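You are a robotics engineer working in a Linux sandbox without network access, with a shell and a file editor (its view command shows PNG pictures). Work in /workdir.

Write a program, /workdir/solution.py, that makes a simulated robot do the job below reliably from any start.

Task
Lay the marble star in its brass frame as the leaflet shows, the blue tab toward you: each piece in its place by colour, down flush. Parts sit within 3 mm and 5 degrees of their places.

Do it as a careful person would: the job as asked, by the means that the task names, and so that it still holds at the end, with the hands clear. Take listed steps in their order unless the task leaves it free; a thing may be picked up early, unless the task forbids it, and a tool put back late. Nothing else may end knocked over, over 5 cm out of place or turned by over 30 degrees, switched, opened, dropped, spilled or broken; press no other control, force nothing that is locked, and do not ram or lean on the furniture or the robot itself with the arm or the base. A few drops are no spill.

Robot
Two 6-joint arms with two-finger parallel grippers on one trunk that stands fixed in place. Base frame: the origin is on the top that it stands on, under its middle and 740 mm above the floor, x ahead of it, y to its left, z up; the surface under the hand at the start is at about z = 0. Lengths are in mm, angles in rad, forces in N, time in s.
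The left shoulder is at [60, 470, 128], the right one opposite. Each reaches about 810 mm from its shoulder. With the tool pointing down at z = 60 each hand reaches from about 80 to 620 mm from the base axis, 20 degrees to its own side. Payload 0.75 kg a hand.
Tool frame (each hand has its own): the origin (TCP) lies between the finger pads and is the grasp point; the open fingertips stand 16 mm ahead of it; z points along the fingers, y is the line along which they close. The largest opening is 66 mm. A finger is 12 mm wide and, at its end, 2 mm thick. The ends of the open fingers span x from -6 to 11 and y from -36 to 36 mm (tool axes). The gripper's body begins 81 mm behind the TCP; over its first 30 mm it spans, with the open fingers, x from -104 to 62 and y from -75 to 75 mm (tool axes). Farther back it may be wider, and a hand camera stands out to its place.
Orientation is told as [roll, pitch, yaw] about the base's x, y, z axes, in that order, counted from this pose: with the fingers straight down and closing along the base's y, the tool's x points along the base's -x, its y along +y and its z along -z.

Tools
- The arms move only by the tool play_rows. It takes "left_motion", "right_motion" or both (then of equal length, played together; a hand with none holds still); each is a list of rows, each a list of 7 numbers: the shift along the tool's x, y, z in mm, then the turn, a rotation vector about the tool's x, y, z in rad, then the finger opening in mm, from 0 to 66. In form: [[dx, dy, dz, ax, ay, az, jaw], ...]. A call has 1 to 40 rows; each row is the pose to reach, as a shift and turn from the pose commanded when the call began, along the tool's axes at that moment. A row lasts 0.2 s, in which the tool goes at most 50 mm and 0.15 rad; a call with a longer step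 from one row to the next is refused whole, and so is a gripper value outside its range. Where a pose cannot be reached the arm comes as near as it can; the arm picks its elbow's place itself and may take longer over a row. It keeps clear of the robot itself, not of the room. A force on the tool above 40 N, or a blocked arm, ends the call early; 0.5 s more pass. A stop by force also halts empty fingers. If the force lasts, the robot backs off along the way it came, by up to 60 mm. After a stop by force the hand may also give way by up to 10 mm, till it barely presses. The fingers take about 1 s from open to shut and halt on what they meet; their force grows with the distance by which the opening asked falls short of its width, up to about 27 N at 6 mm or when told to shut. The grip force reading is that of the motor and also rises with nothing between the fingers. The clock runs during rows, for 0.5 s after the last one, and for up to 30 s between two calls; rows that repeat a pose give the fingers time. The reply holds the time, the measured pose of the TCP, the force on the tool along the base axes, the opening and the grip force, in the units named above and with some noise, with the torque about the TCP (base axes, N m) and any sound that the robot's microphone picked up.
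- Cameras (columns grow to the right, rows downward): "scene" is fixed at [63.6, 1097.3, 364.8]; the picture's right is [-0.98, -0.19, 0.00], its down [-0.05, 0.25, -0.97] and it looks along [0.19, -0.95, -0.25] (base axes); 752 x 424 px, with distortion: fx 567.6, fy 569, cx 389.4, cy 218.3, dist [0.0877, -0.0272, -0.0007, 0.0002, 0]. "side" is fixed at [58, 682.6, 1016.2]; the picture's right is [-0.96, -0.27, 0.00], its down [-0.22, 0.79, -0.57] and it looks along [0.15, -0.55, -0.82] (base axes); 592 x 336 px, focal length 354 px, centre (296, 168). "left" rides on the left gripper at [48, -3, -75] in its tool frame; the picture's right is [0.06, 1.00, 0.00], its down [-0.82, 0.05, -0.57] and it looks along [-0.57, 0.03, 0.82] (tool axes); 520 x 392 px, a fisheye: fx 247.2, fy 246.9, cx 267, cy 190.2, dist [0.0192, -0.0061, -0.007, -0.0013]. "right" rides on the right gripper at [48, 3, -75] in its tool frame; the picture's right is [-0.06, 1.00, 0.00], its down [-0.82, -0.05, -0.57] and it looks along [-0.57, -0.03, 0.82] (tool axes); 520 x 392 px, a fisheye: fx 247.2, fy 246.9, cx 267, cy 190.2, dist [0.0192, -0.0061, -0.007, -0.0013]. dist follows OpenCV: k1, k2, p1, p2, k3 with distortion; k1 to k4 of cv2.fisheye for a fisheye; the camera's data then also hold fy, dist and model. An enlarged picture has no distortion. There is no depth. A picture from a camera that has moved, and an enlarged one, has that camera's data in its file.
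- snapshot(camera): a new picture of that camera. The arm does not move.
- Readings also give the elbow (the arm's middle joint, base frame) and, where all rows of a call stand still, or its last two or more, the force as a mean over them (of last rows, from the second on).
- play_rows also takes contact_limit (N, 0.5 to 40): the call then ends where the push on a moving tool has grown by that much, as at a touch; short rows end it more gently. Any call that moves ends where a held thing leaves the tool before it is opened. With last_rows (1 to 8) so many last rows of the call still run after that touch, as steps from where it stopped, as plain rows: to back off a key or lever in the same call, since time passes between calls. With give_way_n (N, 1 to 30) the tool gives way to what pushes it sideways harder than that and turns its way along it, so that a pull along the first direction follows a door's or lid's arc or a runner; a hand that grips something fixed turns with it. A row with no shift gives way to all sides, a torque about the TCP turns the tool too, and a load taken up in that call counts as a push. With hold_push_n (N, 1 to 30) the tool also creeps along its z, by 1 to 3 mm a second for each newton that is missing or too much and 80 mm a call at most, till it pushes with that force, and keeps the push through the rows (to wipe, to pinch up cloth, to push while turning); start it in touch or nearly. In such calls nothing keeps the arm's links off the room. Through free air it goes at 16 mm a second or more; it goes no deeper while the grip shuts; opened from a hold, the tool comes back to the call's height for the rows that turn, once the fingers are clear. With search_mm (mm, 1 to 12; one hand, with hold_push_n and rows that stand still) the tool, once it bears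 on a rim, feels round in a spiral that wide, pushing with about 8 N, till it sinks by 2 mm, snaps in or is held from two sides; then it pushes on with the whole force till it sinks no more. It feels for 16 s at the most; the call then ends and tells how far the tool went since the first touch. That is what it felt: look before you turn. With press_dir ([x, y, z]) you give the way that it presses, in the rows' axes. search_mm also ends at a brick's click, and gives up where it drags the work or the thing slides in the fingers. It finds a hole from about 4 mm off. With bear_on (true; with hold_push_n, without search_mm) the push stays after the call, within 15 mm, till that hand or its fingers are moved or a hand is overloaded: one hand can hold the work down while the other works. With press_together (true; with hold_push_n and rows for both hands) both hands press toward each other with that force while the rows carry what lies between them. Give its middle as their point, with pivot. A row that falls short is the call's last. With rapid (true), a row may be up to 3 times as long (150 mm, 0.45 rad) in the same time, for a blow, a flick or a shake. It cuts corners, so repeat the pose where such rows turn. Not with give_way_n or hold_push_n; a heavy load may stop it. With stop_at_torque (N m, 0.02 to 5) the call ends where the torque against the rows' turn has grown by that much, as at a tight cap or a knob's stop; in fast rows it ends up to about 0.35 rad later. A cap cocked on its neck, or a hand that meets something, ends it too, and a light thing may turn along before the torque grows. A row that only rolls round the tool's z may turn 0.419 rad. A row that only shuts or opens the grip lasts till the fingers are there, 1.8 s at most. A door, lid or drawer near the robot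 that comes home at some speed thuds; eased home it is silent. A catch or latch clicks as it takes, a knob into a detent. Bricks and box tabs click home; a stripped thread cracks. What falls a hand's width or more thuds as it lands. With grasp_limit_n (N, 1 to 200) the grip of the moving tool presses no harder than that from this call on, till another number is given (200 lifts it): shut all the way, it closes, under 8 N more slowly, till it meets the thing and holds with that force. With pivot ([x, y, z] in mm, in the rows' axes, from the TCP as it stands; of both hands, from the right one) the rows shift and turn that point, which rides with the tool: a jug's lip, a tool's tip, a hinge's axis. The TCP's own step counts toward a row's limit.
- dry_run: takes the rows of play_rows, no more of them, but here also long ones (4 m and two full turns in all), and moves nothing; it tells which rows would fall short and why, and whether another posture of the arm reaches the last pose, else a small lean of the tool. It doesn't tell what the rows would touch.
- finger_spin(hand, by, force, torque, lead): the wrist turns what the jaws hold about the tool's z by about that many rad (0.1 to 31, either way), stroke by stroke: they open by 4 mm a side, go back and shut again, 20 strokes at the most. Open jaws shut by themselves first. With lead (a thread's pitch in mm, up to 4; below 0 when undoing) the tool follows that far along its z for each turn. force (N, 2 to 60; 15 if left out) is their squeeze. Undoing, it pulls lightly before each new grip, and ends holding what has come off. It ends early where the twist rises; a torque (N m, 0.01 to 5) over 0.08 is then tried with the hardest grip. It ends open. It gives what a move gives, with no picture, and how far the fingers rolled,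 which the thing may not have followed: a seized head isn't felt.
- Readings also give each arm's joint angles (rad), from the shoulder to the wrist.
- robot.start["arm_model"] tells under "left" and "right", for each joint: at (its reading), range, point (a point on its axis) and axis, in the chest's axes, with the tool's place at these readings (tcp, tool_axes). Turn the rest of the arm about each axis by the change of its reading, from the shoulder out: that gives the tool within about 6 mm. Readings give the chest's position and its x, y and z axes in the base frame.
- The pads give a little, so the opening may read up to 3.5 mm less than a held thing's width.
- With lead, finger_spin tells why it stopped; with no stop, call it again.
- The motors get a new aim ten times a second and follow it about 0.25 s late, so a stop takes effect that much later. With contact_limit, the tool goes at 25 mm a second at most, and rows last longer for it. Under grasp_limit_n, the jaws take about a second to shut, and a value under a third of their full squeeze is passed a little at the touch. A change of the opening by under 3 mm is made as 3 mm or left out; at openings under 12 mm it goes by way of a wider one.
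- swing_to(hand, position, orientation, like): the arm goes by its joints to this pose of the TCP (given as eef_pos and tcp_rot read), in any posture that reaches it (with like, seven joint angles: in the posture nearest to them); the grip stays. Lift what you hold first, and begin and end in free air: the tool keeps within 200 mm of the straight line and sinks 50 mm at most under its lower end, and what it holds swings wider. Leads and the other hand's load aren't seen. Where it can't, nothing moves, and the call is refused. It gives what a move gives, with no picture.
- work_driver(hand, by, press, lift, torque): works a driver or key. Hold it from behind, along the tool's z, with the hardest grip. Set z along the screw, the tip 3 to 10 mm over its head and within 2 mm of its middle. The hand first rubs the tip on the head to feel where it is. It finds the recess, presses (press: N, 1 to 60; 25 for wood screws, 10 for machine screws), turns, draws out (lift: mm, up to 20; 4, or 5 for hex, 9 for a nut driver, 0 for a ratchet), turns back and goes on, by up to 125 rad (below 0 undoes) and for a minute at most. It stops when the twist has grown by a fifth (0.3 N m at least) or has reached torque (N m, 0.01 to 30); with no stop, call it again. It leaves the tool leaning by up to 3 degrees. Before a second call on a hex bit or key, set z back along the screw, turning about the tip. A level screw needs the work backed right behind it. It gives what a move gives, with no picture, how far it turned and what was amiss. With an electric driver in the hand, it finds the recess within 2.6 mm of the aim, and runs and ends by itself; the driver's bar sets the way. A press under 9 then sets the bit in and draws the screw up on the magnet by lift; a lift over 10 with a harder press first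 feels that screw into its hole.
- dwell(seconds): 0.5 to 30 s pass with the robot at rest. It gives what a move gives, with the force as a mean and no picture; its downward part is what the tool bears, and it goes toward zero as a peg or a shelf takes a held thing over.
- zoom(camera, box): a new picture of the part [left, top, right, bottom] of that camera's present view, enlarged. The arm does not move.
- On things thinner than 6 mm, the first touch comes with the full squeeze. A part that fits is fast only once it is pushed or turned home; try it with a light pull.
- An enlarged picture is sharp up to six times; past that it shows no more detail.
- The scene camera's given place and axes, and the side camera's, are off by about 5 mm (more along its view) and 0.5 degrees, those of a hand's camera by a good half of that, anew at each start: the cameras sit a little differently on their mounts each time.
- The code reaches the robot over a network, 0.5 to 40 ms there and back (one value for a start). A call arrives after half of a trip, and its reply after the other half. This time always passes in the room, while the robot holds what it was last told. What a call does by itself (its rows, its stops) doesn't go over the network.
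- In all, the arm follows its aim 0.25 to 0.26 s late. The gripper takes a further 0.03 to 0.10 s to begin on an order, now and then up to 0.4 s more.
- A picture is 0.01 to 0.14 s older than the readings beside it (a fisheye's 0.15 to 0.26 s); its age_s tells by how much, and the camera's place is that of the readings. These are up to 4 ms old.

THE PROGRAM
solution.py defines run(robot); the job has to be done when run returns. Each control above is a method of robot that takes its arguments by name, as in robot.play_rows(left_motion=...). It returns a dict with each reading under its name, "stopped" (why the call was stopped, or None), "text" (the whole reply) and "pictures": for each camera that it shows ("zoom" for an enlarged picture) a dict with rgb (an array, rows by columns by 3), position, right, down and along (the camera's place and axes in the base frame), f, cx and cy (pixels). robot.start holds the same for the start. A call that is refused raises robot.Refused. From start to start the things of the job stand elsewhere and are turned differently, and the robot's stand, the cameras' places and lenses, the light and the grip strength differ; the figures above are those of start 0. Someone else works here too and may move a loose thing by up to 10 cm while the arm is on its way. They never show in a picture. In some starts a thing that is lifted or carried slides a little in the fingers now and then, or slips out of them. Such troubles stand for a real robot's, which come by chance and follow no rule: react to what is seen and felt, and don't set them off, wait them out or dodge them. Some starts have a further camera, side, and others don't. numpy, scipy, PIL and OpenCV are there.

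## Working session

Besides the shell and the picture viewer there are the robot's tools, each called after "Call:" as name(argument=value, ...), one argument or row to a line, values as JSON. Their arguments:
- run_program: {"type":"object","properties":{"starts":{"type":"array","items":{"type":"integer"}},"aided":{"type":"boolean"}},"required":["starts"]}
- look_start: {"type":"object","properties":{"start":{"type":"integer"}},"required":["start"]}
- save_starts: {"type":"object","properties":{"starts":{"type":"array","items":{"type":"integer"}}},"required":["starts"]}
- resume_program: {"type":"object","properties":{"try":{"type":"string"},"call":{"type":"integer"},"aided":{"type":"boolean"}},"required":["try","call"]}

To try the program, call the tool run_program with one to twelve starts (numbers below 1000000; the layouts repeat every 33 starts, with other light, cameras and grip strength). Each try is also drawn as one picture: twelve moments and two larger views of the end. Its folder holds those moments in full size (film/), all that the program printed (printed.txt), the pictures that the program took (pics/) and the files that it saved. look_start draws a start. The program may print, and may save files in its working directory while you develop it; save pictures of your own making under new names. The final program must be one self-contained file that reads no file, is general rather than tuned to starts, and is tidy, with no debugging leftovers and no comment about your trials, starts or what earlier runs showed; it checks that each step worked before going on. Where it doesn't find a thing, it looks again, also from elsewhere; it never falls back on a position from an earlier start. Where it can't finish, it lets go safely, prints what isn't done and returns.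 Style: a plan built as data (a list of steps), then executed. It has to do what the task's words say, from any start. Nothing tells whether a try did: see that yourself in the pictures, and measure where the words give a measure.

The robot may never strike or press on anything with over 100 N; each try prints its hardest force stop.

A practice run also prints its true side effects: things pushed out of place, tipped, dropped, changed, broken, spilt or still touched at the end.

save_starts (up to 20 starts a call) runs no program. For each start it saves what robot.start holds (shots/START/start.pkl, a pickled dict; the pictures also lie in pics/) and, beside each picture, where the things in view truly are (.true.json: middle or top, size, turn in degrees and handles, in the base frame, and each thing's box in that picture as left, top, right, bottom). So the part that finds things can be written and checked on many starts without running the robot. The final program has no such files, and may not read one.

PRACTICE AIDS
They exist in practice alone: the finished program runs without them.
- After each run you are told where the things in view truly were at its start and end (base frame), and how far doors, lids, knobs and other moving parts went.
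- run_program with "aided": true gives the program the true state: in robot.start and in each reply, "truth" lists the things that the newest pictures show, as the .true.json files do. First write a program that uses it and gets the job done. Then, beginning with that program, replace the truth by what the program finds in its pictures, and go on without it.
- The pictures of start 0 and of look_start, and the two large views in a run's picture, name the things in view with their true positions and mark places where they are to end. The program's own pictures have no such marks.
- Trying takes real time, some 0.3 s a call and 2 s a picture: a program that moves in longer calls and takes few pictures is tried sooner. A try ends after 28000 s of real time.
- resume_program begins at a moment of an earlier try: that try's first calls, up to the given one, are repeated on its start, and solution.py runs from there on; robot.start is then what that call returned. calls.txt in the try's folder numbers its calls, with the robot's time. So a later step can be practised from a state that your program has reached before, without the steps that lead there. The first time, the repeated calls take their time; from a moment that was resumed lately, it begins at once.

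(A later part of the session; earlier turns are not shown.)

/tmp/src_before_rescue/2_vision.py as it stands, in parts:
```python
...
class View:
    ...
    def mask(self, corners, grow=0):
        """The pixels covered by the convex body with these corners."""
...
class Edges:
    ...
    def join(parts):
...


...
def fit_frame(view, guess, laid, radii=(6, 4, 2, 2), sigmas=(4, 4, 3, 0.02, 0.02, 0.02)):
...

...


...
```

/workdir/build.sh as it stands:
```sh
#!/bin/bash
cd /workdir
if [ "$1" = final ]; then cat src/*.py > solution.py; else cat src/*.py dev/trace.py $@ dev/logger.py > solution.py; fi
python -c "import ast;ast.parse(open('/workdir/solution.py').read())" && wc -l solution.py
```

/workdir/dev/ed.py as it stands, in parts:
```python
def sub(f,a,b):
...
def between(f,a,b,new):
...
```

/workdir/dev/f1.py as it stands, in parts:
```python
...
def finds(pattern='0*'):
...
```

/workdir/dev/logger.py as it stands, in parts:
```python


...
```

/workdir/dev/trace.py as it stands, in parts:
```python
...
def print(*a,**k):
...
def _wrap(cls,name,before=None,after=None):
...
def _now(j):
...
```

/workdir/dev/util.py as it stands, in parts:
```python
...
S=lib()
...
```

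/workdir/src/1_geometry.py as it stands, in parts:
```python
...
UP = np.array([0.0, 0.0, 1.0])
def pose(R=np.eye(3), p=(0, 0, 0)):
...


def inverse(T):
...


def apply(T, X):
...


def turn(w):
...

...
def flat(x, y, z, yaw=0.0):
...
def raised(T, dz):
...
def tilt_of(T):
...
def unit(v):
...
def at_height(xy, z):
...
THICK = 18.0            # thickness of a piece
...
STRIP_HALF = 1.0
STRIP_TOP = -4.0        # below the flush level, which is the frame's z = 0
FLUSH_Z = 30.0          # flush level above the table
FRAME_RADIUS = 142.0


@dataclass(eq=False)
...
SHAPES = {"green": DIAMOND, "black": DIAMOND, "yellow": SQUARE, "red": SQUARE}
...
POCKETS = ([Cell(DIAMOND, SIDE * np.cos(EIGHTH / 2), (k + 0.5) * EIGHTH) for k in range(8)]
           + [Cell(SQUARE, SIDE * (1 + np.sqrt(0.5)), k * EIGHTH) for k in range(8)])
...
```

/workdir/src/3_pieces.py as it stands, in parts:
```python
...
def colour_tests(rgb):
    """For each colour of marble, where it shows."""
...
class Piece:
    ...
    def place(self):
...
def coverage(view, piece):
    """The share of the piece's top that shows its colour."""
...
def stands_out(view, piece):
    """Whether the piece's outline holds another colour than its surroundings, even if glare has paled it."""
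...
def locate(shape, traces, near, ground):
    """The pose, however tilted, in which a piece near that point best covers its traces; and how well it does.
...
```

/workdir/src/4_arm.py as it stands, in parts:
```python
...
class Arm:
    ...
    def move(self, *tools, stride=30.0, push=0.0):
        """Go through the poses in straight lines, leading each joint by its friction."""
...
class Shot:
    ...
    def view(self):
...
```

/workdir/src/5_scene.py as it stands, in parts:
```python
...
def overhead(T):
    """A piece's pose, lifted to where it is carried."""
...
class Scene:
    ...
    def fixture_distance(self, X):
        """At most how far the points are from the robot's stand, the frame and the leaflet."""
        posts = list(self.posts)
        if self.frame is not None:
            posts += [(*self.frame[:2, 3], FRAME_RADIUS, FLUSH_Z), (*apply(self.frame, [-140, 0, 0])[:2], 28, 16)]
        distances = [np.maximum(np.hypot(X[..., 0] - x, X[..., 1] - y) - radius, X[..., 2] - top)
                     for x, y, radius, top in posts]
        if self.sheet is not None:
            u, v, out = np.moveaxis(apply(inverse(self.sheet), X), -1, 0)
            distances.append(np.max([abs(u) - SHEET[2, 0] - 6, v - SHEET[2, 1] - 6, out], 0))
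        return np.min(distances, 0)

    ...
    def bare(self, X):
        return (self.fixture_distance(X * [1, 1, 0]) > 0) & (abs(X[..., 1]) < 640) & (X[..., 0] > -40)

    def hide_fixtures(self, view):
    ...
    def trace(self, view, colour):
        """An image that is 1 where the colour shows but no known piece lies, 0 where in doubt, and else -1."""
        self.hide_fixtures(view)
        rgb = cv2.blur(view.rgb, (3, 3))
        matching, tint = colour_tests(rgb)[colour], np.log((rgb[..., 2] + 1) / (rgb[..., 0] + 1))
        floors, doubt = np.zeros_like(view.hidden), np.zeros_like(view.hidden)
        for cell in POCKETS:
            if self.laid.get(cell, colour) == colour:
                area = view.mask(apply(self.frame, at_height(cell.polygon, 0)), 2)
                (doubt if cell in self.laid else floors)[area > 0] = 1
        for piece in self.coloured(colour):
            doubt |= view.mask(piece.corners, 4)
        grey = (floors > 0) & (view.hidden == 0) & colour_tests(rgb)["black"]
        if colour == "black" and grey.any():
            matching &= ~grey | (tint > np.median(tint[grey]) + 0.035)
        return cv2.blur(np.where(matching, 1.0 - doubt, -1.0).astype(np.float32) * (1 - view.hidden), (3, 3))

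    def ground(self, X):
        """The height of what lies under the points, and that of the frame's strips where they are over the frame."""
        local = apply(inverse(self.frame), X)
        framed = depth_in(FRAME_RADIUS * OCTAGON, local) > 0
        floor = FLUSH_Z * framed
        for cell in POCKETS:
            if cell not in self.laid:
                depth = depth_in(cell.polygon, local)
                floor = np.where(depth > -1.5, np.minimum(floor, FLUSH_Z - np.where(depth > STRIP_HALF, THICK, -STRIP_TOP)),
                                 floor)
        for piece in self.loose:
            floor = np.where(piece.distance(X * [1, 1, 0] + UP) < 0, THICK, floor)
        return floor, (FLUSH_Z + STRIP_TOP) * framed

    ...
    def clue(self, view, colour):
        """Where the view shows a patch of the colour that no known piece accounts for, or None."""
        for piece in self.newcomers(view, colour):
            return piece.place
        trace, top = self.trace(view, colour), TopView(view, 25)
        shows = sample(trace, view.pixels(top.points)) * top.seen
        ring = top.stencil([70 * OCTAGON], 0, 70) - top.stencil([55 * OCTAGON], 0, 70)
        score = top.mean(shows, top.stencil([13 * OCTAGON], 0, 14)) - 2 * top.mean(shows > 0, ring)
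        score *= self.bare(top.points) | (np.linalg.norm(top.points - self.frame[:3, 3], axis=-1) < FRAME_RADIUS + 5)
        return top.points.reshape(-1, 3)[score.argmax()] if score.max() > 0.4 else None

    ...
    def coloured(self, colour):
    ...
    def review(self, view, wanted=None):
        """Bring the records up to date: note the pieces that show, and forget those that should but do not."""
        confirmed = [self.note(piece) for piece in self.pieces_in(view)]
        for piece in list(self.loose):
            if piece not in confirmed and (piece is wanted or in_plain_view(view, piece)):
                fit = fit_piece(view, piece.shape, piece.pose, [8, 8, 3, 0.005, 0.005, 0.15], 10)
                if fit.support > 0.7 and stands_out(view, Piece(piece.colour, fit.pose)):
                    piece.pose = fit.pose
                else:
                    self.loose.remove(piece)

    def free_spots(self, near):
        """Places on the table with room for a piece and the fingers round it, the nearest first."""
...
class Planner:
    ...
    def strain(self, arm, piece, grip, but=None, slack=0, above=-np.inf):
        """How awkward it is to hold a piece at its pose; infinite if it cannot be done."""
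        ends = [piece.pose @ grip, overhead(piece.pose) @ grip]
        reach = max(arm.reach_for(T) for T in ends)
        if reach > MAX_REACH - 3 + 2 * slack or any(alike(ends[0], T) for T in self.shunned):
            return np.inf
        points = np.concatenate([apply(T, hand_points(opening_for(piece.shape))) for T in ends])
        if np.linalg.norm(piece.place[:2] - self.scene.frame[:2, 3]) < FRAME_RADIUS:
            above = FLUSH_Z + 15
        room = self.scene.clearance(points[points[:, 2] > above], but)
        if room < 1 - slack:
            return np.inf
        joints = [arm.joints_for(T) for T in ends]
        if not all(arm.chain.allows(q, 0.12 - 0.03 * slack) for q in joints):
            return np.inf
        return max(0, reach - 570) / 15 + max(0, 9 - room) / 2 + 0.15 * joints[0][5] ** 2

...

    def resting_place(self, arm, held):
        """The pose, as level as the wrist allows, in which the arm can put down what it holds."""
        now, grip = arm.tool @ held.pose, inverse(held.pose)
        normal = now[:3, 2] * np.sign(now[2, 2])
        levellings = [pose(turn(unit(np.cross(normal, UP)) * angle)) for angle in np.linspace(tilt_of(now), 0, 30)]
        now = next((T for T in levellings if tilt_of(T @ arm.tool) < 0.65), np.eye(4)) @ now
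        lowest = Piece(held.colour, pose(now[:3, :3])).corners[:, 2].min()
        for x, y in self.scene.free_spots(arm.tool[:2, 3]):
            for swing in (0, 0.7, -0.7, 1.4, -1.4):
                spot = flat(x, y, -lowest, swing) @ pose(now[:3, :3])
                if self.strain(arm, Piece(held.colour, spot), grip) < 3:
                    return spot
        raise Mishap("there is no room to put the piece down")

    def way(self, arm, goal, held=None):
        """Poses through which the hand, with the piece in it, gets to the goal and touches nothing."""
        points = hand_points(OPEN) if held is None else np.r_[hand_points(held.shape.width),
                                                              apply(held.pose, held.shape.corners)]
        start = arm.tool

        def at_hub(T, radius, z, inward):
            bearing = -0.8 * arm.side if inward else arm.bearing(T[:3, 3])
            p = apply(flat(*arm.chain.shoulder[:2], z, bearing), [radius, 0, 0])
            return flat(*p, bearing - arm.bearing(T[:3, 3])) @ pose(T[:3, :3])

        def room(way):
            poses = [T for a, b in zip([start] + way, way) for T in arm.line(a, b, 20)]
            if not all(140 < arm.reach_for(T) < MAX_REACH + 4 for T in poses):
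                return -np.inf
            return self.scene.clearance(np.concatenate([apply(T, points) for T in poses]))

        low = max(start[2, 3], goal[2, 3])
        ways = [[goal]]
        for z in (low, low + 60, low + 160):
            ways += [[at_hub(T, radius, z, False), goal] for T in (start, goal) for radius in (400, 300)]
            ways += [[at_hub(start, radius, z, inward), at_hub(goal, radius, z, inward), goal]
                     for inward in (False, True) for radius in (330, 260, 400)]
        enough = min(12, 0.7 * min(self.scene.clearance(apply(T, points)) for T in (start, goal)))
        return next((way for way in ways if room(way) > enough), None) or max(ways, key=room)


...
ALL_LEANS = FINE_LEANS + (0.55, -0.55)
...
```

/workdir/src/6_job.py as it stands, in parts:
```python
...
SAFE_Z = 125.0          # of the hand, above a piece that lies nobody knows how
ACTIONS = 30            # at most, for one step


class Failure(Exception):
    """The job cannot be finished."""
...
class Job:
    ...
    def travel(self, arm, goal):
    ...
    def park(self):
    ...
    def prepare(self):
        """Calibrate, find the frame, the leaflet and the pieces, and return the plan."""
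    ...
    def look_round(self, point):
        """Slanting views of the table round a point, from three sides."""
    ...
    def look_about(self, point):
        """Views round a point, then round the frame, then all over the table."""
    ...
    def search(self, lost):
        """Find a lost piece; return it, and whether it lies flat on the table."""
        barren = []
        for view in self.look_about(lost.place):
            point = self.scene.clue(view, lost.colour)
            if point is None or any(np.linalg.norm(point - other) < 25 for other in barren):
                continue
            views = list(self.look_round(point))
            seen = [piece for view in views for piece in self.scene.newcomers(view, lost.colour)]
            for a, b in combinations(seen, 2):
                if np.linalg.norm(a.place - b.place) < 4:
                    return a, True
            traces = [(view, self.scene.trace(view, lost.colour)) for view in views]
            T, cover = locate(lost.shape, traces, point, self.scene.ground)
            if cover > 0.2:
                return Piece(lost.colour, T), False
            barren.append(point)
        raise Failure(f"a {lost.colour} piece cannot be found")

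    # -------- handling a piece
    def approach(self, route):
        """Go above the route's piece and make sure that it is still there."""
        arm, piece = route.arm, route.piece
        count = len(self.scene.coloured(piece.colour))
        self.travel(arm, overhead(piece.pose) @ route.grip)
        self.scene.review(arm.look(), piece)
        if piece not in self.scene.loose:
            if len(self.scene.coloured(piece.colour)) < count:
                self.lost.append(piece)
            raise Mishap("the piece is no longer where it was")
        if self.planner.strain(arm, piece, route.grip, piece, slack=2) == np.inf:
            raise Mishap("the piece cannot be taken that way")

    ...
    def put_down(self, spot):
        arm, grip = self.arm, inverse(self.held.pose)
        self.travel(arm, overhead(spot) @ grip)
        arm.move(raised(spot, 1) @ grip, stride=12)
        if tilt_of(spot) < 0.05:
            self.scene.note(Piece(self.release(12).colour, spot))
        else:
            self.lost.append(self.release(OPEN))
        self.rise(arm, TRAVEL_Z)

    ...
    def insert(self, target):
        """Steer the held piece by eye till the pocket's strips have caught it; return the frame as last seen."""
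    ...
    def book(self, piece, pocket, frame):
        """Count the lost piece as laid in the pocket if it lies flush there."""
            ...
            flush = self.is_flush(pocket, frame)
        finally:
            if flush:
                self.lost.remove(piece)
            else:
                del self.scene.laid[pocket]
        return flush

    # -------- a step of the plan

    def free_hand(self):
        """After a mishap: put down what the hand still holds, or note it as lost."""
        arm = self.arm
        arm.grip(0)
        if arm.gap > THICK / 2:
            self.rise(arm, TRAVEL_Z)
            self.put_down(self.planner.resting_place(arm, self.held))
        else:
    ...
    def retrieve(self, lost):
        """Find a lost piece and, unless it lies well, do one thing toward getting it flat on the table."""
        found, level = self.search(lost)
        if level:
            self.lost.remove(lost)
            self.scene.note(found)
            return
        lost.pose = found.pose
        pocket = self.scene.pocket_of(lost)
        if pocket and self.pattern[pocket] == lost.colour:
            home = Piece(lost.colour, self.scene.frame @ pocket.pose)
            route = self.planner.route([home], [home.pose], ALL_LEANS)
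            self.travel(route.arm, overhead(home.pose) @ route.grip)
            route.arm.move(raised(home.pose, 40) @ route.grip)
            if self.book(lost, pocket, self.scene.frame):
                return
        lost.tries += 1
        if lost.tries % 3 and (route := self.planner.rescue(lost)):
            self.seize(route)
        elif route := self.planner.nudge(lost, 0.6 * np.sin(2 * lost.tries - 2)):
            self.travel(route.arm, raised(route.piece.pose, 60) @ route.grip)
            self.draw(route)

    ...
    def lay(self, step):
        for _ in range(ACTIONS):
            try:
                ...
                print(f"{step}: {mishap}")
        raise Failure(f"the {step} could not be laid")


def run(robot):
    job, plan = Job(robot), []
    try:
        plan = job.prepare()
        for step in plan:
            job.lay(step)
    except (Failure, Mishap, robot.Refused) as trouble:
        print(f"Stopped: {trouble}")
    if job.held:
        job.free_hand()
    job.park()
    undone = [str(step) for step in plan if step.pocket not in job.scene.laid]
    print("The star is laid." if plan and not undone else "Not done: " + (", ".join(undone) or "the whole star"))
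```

View /workdir/view/z.png

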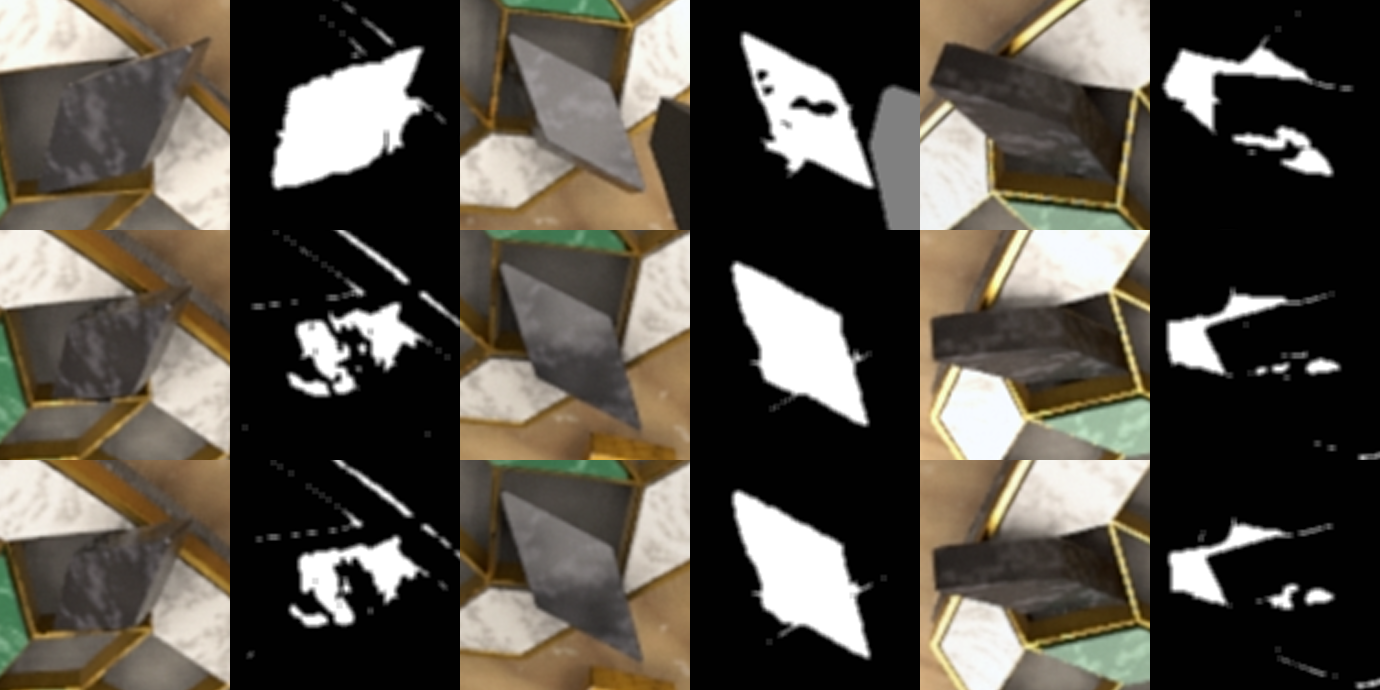

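```bash
cd /workdir/dev && cat f2.py && cat > g5.py <<'EOF'
from f1 import *
import sys
def trace(self, view, colour, W):
    self.hide_fixtures(view)
    rgb = cv2.blur(view.rgb, (3, 3))
    matching, tint = S.colour_tests(rgb)[colour], np.log((rgb[..., 2] + 1) / (rgb[..., 0] + 1))
    floors, doubt = np.zeros_like(view.hidden), np.zeros_like(view.hidden)
    for cell in S.POCKETS:
        if self.laid.get(cell, colour) == colour:
            area = view.mask(S.apply(self.frame, S.at_height(cell.polygon, 0)), 2)
            (doubt if cell in self.laid else floors)[area > 0] = 1
    for piece in self.coloured(colour):
        doubt |= view.mask(piece.corners, 4)
    grey = (floors > 0) & (view.hidden == 0) & S.colour_tests(rgb)["black"]
    out=np.where(matching, 1.0 - doubt, -1.0)
    if colour == "black" and grey.any():
        out[grey & (tint <= np.median(tint[grey]) + 0.035)]=W
    return cv2.blur(out.astype(np.float32) * (1 - view.hidden), (3, 3))
for d in finds():
    t=d['true']
    if d['colour']!='black' or len(d['views'])<3: continue
    sc=d['scene']
    near=t is not None and np.linalg.norm(d['point'][:2]-t['centre'][:2])<45
    if not near and d['point'][2]!=25: continue
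    print(d['id'],'TRUE z%.0f tilt %s'%(t['centre'][2],t['tilt']) if near else 'false',end=' | ')
    for W in(-1,-.4,-.15):
        tr=[(v,trace(sc,v,'black',W)) for v in d['views']]; T,c=S.locate(S.DIAMOND,tr,d['point'],sc.ground)
        p=S.Piece('black',T)
        print('%.2f'%c,('err %.1f tilt %.0f'%(np.linalg.norm(p.place-t['centre']),57.3*S.tilt_of(T))) if near else p.place.round(),end=' | ')
    print()
EOF
time python g5.py
```

```text
from f1 import *
import d1,time
def cases():
    out=[]
    for d in finds():
        t=d['true']
        if len(d['views'])==3 and t and (t['centre'][2]>10 or t['tilt']%180>3) and np.linalg.norm(d['point'][:2]-t['centre'][:2])<40: out.append(d)
    return out
def judge(d,T):
    t=d['true']; pc=S.Piece(d['colour'],T); tt=min(t['tilt'],180-t['tilt']); sh=pc.shape
    e=pc.place-t['centre']; dy=np.degrees(S.wrap(S.yaw_of(T)-np.radians(t['yaw'])-(np.pi/4 if sh is S.SQUARE else 0),sh.period)) if tt<45 else 0
    return np.r_[e,np.degrees(S.tilt_of(T))-tt,dy]
if __name__=='__main__':
    D=cases()
    for arg in sys.argv[1:] or ['']:
        exec(arg,S.__dict__); E=[]; t0=time.time()
        for d in D:
            tr=d.setdefault('tr',[(v,d['scene'].trace(v,d['colour'])) for v in d['views']])
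            T,s=S.locate(S.SHAPES[d['colour']],tr,d['point'],d['scene'].ground); e=judge(d,T); E.append(e); d['T']=T
            if len(sys.argv)<3: print(d['id'],d['colour'],'z %.0f tilt %d'%(d['true']['centre'][2],d['true']['tilt']),'err',e.round(),'s %.2f'%s)
        E=np.array(E); print(arg,'rms',np.sqrt((E**2).mean(0)),'mean',E.mean(0),'bad',((abs(E)>[5,5,4,12,12]).any(1)).sum(),'/',len(E),'%.1fs'%((time.time()-t0)/len(D)))
17/25#257 TRUE z9 tilt 180 | 0.55 err 2.1 tilt 0 | 0.55 err 2.1 tilt 0 | 0.55 err 2.1 tilt 0 | 
17/25#314 TRUE z39 tilt 0 | 0.68 err 1.1 tilt 0 | 0.70 err 1.4 tilt 0 | 0.71 err 1.6 tilt 0 | 
17/25#397 TRUE z9 tilt 0 | 0.64 err 2.2 tilt 0 | 0.64 err 2.2 tilt 0 | 0.64 err 2.2 tilt 0 | 
17/25#442 TRUE z17 tilt 90 | 0.42 err 4.5 tilt 89 | 0.42 err 4.5 tilt 89 | 0.42 err 4.5 tilt 89 | 
17/25#463 TRUE z9 tilt 0 | 0.62 err 1.6 tilt 1 | 0.62 err 1.6 tilt 1 | 0.62 err 1.6 tilt 1 | 
17/27#242 TRUE z9 tilt 0 | 0.55 err 1.5 tilt 0 | 0.55 err 1.5 tilt 0 | 0.55 err 1.5 tilt 0 | 
17/27#306 TRUE z38 tilt 5 | 0.46 err 2.3 tilt 6 | 0.50 err 2.5 tilt 7 | 0.52 err 2.5 tilt 7 | 
17/27#324 TRUE z33 tilt 23 | 0.54 err 1.9 tilt 21 | 0.57 err 1.9 tilt 21 | 0.59 err 2.3 tilt 20 | 
17/27#391 TRUE z39 tilt 0 | 0.74 err 1.5 tilt 0 | 0.75 err 2.0 tilt 0 | 0.75 err 1.8 tilt 0 | 
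17/27#449 TRUE z39 tilt 0 | 0.66 err 1.0 tilt 0 | 0.68 err 1.6 tilt 0 | 0.68 err 1.9 tilt 0 | 
17/27#466 TRUE z39 tilt 0 | 0.64 err 1.4 tilt 0 | 0.66 err 1.0 tilt 0 | 0.67 err 1.0 tilt 0 | 
17/27#482 TRUE z39 tilt 0 | 0.67 err 2.3 tilt 0 | 0.69 err 2.0 tilt 0 | 0.69 err 1.7 tilt 0 | 
17/27#498 TRUE z39 tilt 0 | 0.62 err 1.5 tilt 0 | 0.64 err 1.3 tilt 0 | 0.66 err 1.2 tilt 2 | 
17/27#516 TRUE z35 tilt 23 | 0.26 err 7.2 tilt 22 | 0.35 err 3.3 tilt 22 | 0.40 err 3.0 tilt 22 | 
17/27#532 TRUE z35 tilt 22 | 0.35 err 2.2 tilt 19 | 0.44 err 2.0 tilt 19 | 0.48 err 1.9 tilt 19 | 
17/27#548 TRUE z36 tilt 16 | 0.60 err 2.2 tilt 17 | 0.64 err 2.4 tilt 17 | 0.65 err 2.4 tilt 17 | 
18/28#373 TRUE z39 tilt 0 | 0.42 err 2.1 tilt 0 | 0.43 err 2.6 tilt 0 | 0.44 err 2.4 tilt 1 | 
18/28#431 TRUE z39 tilt 0 | 0.61 err 1.4 tilt 0 | 0.64 err 1.7 tilt 0 | 0.65 err 3.2 tilt 3 | 
18/28#490 TRUE z33 tilt 33 | 0.19 err 2.0 tilt 26 | 0.31 err 1.6 tilt 26 | 0.37 err 1.6 tilt 32 | 
18/28#503 TRUE z33 tilt 33 | 0.19 err 2.0 tilt 30 | 0.30 err 1.9 tilt 30 | 0.35 err 2.9 tilt 32 | 
18/28#534 TRUE z33 tilt 33 | 0.18 err 1.7 tilt 25 | 0.30 err 1.8 tilt 25 | 0.36 err 0.8 tilt 34 | 
18/28#562 TRUE z33 tilt 33 | 0.16 err 1.0 tilt 24 | 0.28 err 1.3 tilt 33 | 0.33 err 1.4 tilt 25 | 
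18/28#580 false | 0.33 [608. 102.  10.] | 0.33 [608. 102.  10.] | 0.33 [608. 102.  10.] | 
18/28#601 TRUE z33 tilt 33 | 0.17 err 1.8 tilt 25 | 0.30 err 1.9 tilt 30 | 0.35 err 1.8 tilt 29 | 
18/28#619 false | 0.29 [596. 102.   8.] | 0.29 [596. 102.   8.] | 0.29 [596. 102.   8.] | 
18/28#644 TRUE z33 tilt 33 | 0.18 err 0.9 tilt 29 | 0.31 err 1.6 tilt 33 | 0.36 err 1.3 tilt 31 | 
18/28#680 TRUE z33 tilt 33 | 0.17 err 1.2 tilt 32 | 0.29 err 2.2 tilt 37 | 0.34 err 2.5 tilt 32 | 
18/28#712 TRUE z33 tilt 33 | 0.14 err 2.7 tilt 36 | 0.27 err 2.7 tilt 36 | 0.32 err 2.9 tilt 36 | 
18/28#730 false | 0.31 [589. 121.   8.] | 0.31 [589. 121.   8.] | 0.31 [589. 121.   8.] | 
18/28#751 TRUE z33 tilt 33 | 0.20 err 1.5 tilt 26 | 0.32 err 2.1 tilt 33 | 0.38 err 2.3 tilt 34 | 
18/28#809 TRUE z39 tilt 0 | 0.59 err 2.0 tilt 0 | 0.60 err 1.7 tilt 0 | 0.61 err 1.5 tilt 0 | 
18/29#338 TRUE z34 tilt 25 | 0.31 err 3.8 tilt 27 | 0.42 err 2.9 tilt 23 | 0.47 err 2.9 tilt 23 | 
18/29#398 TRUE z39 tilt 0 | 0.64 err 2.3 tilt 1 | 0.65 err 2.5 tilt 0 | 0.66 err 2.7 tilt 1 | 
18/29#432 TRUE z9 tilt 180 | 0.54 err 1.9 tilt 0 | 0.54 err 1.9 tilt 0 | 0.54 err 1.9 tilt 0 | 
18/29#484 TRUE z39 tilt 0 | 0.59 err 2.5 tilt 0 | 0.61 err 2.0 tilt 0 | 0.62 err 2.5 tilt 3 | 
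18/29#543 TRUE z9 tilt 0 | 0.61 err 2.0 tilt 0 | 0.61 err 2.0 tilt 0 | 0.61 err 2.0 tilt 0 | 
18/29#589 TRUE z33 tilt 41 | 0.48 err 2.3 tilt 43 | 0.55 err 2.8 tilt 44 | 0.58 err 4.7 tilt 45 | 
18/29#607 TRUE z32 tilt 34 | 0.45 err 0.6 tilt 32 | 0.51 err 1.5 tilt 32 | 0.54 err 1.2 tilt 32 | 
18/30#281 TRUE z35 tilt 13 | 0.64 err 1.9 tilt 12 | 0.64 err 2.1 tilt 13 | 0.64 err 3.7 tilt 13 | 
18/30#302 TRUE z34 tilt 12 | 0.63 err 1.6 tilt 12 | 0.63 err 1.6 tilt 11 | 0.62 err 1.7 tilt 14 | 
18/30#367 TRUE z38 tilt 7 | 0.54 err 2.4 tilt 9 | 0.59 err 5.8 tilt 4 | 0.62 err 2.9 tilt 3 | 
18/30#437 TRUE z39 tilt 0 | 0.70 err 1.3 tilt 0 | 0.72 err 1.0 tilt 1 | 0.73 err 1.0 tilt 0 | 
18/30#493 TRUE z27 tilt 30 | 0.61 err 1.2 tilt 33 | 0.62 err 1.1 tilt 32 | 0.62 err 1.2 tilt 32 | 
real	2m45.434s
user	2m38.470s
sys	0m9.961s
```

```bash
cd /workdir/dev && cat > /tmp/e1.py <<'EOF'
import sys; sys.path.insert(0,'/workdir/dev')
from ed import *
f='src/5_scene.py'
sub(f,'''        grey = (floors > 0) & (view.hidden == 0) & colour_tests(rgb)["black"]
        if colour == "black" and grey.any():
            matching &= ~grey | (tint > np.median(tint[grey]) + 0.035)
        return cv2.blur(np.where(matching, 1.0 - doubt, -1.0).astype(np.float32) * (1 - view.hidden), (3, 3))
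''','''        trace, grey = np.where(matching, 1.0 - doubt, -1.0), matching & (floors > 0) & (view.hidden == 0)
        if colour == "black" and grey.any():        # an empty pocket's floor is grey too, but of a warmer tint
            trace[grey & (tint < np.median(tint[grey]) + 0.035)] = -0.4
        return cv2.blur(trace.astype(np.float32) * (1 - view.hidden), (3, 3))
''')
sub(f,'''        return (self.fixture_distance(X * [1, 1, 0]) > 0) & (abs(X[..., 1]) < 640) & (X[..., 0] > -40)
''','''        return (self.fixture_distance(X * [1, 1, 0]) > 0) & (abs(X[..., 1]) < 640) & (abs(X[..., 0] - 330) < 370)

    def framed(self, X):
        return np.linalg.norm(X[..., :2] - self.frame[:2, 3], axis=-1) < FRAME_RADIUS + 1

    def may_hold_piece(self, X):
        return self.bare(X) | self.framed(X) | (self.fixture_distance(X) > 0)
'''.replace(" | (self.fixture_distance(X) > 0)"," | (np.linalg.norm(X - apply(self.frame, TAB), axis=-1) < 45)"))
sub(f,'''        score *= self.bare(top.points) | (np.linalg.norm(top.points - self.frame[:3, 3], axis=-1) < FRAME_RADIUS + 5)
''','''        score *= self.may_hold_piece(top.points)
''')
sub(f,'''(*apply(self.frame, [-140, 0, 0])[:2], 28, 16)''','''(*apply(self.frame, TAB)[:2], 28, 16)''')
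sub('src/1_geometry.py','''FRAME_RADIUS = 142.0
''','''FRAME_RADIUS = 142.0
TAB = np.array([-140.0, 0.0, -15.0])        # the blue tab, in the frame's axes
''')
sub(f,'''                if fit.support > 0.7 and stands_out(view, Piece(piece.colour, fit.pose)):
''','''                if fit.count > 20 and fit.support > (0.7 if stands_out(view, Piece(piece.colour, fit.pose)) else 0.85):
''')
sub(f,'''        if np.linalg.norm(piece.place[:2] - self.scene.frame[:2, 3]) < FRAME_RADIUS:
''','''        if self.scene.framed(piece.place):
''')
between(f,'''    def resting_place(self''','''    def way(self''','''    def resting_place(self, arm, held):
        """The pose, as level as the hand allows, in which the arm can put down what it holds."""
        now, grip = arm.tool @ held.pose, inverse(held.pose)
        axis = unit(np.cross(now[:3, 2] * np.sign(now[2, 2]), UP))
        levellings = [turn(axis * angle) for angle in np.linspace(tilt_of(now), 0, 30)]
        levellings = [R for R in levellings if tilt_of(pose(R) @ arm.tool) < 0.65][::3] + [np.eye(3)]
        for R, (x, y), swing in product(levellings, self.scene.free_spots(now[:2, 3])[:40], (0, 0.7, -0.7, 1.4, -1.4)):
            spot = flat(x, y, 0, swing) @ pose(R @ now[:3, :3])
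            spot = raised(spot, -Piece(held.colour, spot).corners[:, 2].min())
            if self.strain(arm, Piece(held.colour, spot), grip) < 3:
                return spot
        corners = Piece(held.colour, now).corners
        return raised(now, (np.maximum(*self.scene.ground(corners)) - corners[:, 2]).max())

''')
sub(f,'''                floor = np.where(depth > -1.5, np.minimum(floor, FLUSH_Z - np.where(depth > STRIP_HALF, THICK, -STRIP_TOP)),
                                 floor)
''','''                sunk = FLUSH_Z + np.where(depth > STRIP_HALF, -THICK, STRIP_TOP)
                floor = np.where(depth > -1.5, np.minimum(floor, sunk), floor)
''')
f='src/6_job.py'
sub(f,'''        barren = []
        for view in self.look_about(lost.place):
            point = self.scene.clue(view, lost.colour)
            if point is None or any(np.linalg.norm(point - other) < 25 for other in barren):
                continue
            views = list(self.look_round(point))
''','''        examined, finds = [], []
        for view in self.look_about(lost.place):
            point = self.scene.clue(view, lost.colour)
            if point is None or any(np.linalg.norm(point - other) < 25 for other in examined):
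                continue
            examined.append(point)
            views = list(self.look_round(point))
''')
sub(f,'''            traces = [(view, self.scene.trace(view, lost.colour)) for view in views]
            T, cover = locate(lost.shape, traces, point, self.scene.ground)
            if cover > 0.2:
                return Piece(lost.colour, T), False
            barren.append(point)
        raise Failure(f"a {lost.colour} piece cannot be found")
''','''            if len(views) < 2:
                continue
            traces = [(view, self.scene.trace(view, lost.colour)) for view in views]
            found = Piece(lost.colour, *locate(lost.shape, traces, point, self.scene.ground))
            if found.merit > 0.1 and self.scene.may_hold_piece(found.place):
                finds.append(found)
                if found.merit > 0.22:
                    break
        if not finds:
            raise Failure(f"a {lost.colour} piece cannot be found")
        return max(finds, key=lambda found: found.merit), False
''')
sub(f,'''        if piece not in self.scene.loose:
            if len(''','''        if piece not in self.scene.loose:
            self.planner.shunned.append(piece.pose @ route.grip)
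            if len(''')
sub(f,'''        if tilt_of(spot) < 0.05:
''','''        if tilt_of(spot) < 0.05 and self.scene.bare(spot[:3, 3]):
''')
sub(f,'''        if pocket and self.pattern[pocket] == lost.colour:
            home = Piece(lost.colour, self.scene.frame @ pocket.pose)
            route = self.planner.route([home], [home.pose], ALL_LEANS)
            self.travel(route.arm, overhead(home.pose) @ route.grip)
            route.arm.move(raised(home.pose, 40) @ route.grip)
            if self.book(lost, pocket, self.scene.frame):
                return
''','''        if pocket and self.pattern[pocket] == lost.colour and self.visit(lost, pocket):
            return
''')
sub(f,'''    # -------- a step of the plan
''','''    def visit(self, piece, pocket):
        """Go close above the pocket, and book the lost piece if it lies flush there."""
        home = Piece(piece.colour, self.scene.frame @ pocket.pose)
        route = self.planner.route([home], [home.pose], ALL_LEANS)
        if route is None:
            return False
        self.travel(route.arm, overhead(home.pose) @ route.grip)
        route.arm.move(raised(home.pose, 40) @ route.grip)
        return self.book(piece, pocket, self.scene.frame)

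    # -------- a step of the plan
''')
between(f,'''        raise Failure(f"the {step} could not be laid")''',None,'''        raise Failure(f"the {step} could not be laid")

    # -------- the whole plan

    def inspect(self):
        """Look the star over, and look closely at each pocket that does not show its colour."""
        doubted = dict(self.scene.laid)
        for view in self.look_round(self.scene.frame[:3, 3]):
            frame = fit_frame(view, self.scene.frame, self.scene.laid).pose
            doubted = {pocket: colour for pocket, colour in doubted.items()
                       if coverage(view, Piece(colour, frame @ pocket.pose)) < 0.6}
            if not doubted:
                return
        for pocket, colour in doubted.items():
            del self.scene.laid[pocket]
            self.lost.append(Piece(colour, self.scene.frame @ pocket.pose))
            with suppress(Mishap):
                self.visit(self.lost[-1], pocket)

    def execute(self, plan):
        for _ in range(ROUNDS):
            for step in plan:
                self.lay(step)
            self.inspect()
            if len(self.scene.laid) == len(plan):
                return

    def withdraw(self):
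        """Put down what is held and bring the hands clear."""
        for _ in range(3):
            with suppress(Mishap, self.arms[0].robot.Refused):
                if self.held:
                    self.free_hand()
                self.park()
                return


def run(robot):
    job, plan = Job(robot), []
    try:
        plan = job.prepare()
        job.execute(plan)
    except (Failure, Mishap, robot.Refused) as trouble:
        print(f"Stopped: {trouble}")
    job.withdraw()
    undone = [str(step) for step in plan if step.pocket not in job.scene.laid]
    print("The star is laid." if plan and not undone else "Not done: " + (", ".join(undone) or "the whole star"))
''')
sub(f,'''ACTIONS = 30            # at most, for one step
''','''ACTIONS = 30            # at most, for one step
ROUNDS = 3              # at most, of laying what is missing and looking the star over
''')
EOF
python /tmp/e1.py && cat > g6.py <<'EOF'
from f1 import *
# inspection: best coverage of laid pockets and of empty ones over the three views round the frame
laid={};empty={}
for d in finds():
    sc=d['scene']
    if len(d['views'])<3 or np.linalg.norm(d['point'][:2]-sc.frame[:2,3])>70: continue
    fr=[S.fit_frame(v,sc.frame,sc.laid).pose for v in d['views']]
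    for k,c in enumerate(S.POCKETS):
        if d['true'] and np.linalg.norm((sc.frame@c.pose)[:2,3]-d['true']['centre'][:2])<70: continue
        for col in [sc.laid[c]] if c in sc.laid else [x for x in S.SHAPES if S.SHAPES[x] is c.shape]:
            (laid if c in sc.laid else empty).setdefault(col,[]).append(max(S.coverage(v,S.Piece(col,f@c.pose)) for v,f in zip(d['views'],fr)))
for n,L in(('laid',laid),('empty',empty)):
    for c,a in L.items(): print(n,c,len(a),np.percentile(a,[0,5,50,95,100]))
EOF
python g6.py
```

```text
laid green 31 [0.99 0.99 1.   1.   1.  ]
laid black 19 [0.97 0.99 1.   1.   1.  ]
empty green 11 [0. 0. 0. 0. 0.]
empty black 11 [0.78 0.81 0.86 0.91 0.94]
empty yellow 79 [0.   0.   0.06 0.12 0.16]
empty red 79 [0. 0. 0. 0. 0.]
```

```bash
cd /workdir && sed -i 's/frame @ pocket.pose)) < 0.6}/frame @ pocket.pose)) < 0.95}/' src/6_job.py && cat >> dev/trace.py <<'EOF'
_wrap(Job,'visit',before=lambda j,p,c:print(' visit',p.colour,POCKETS.index(c),_now(j)))
_wrap(Job,'inspect',before=lambda j:print(' inspect',_now(j)))
EOF
./build.sh
```

```text
2022 solution.py
```

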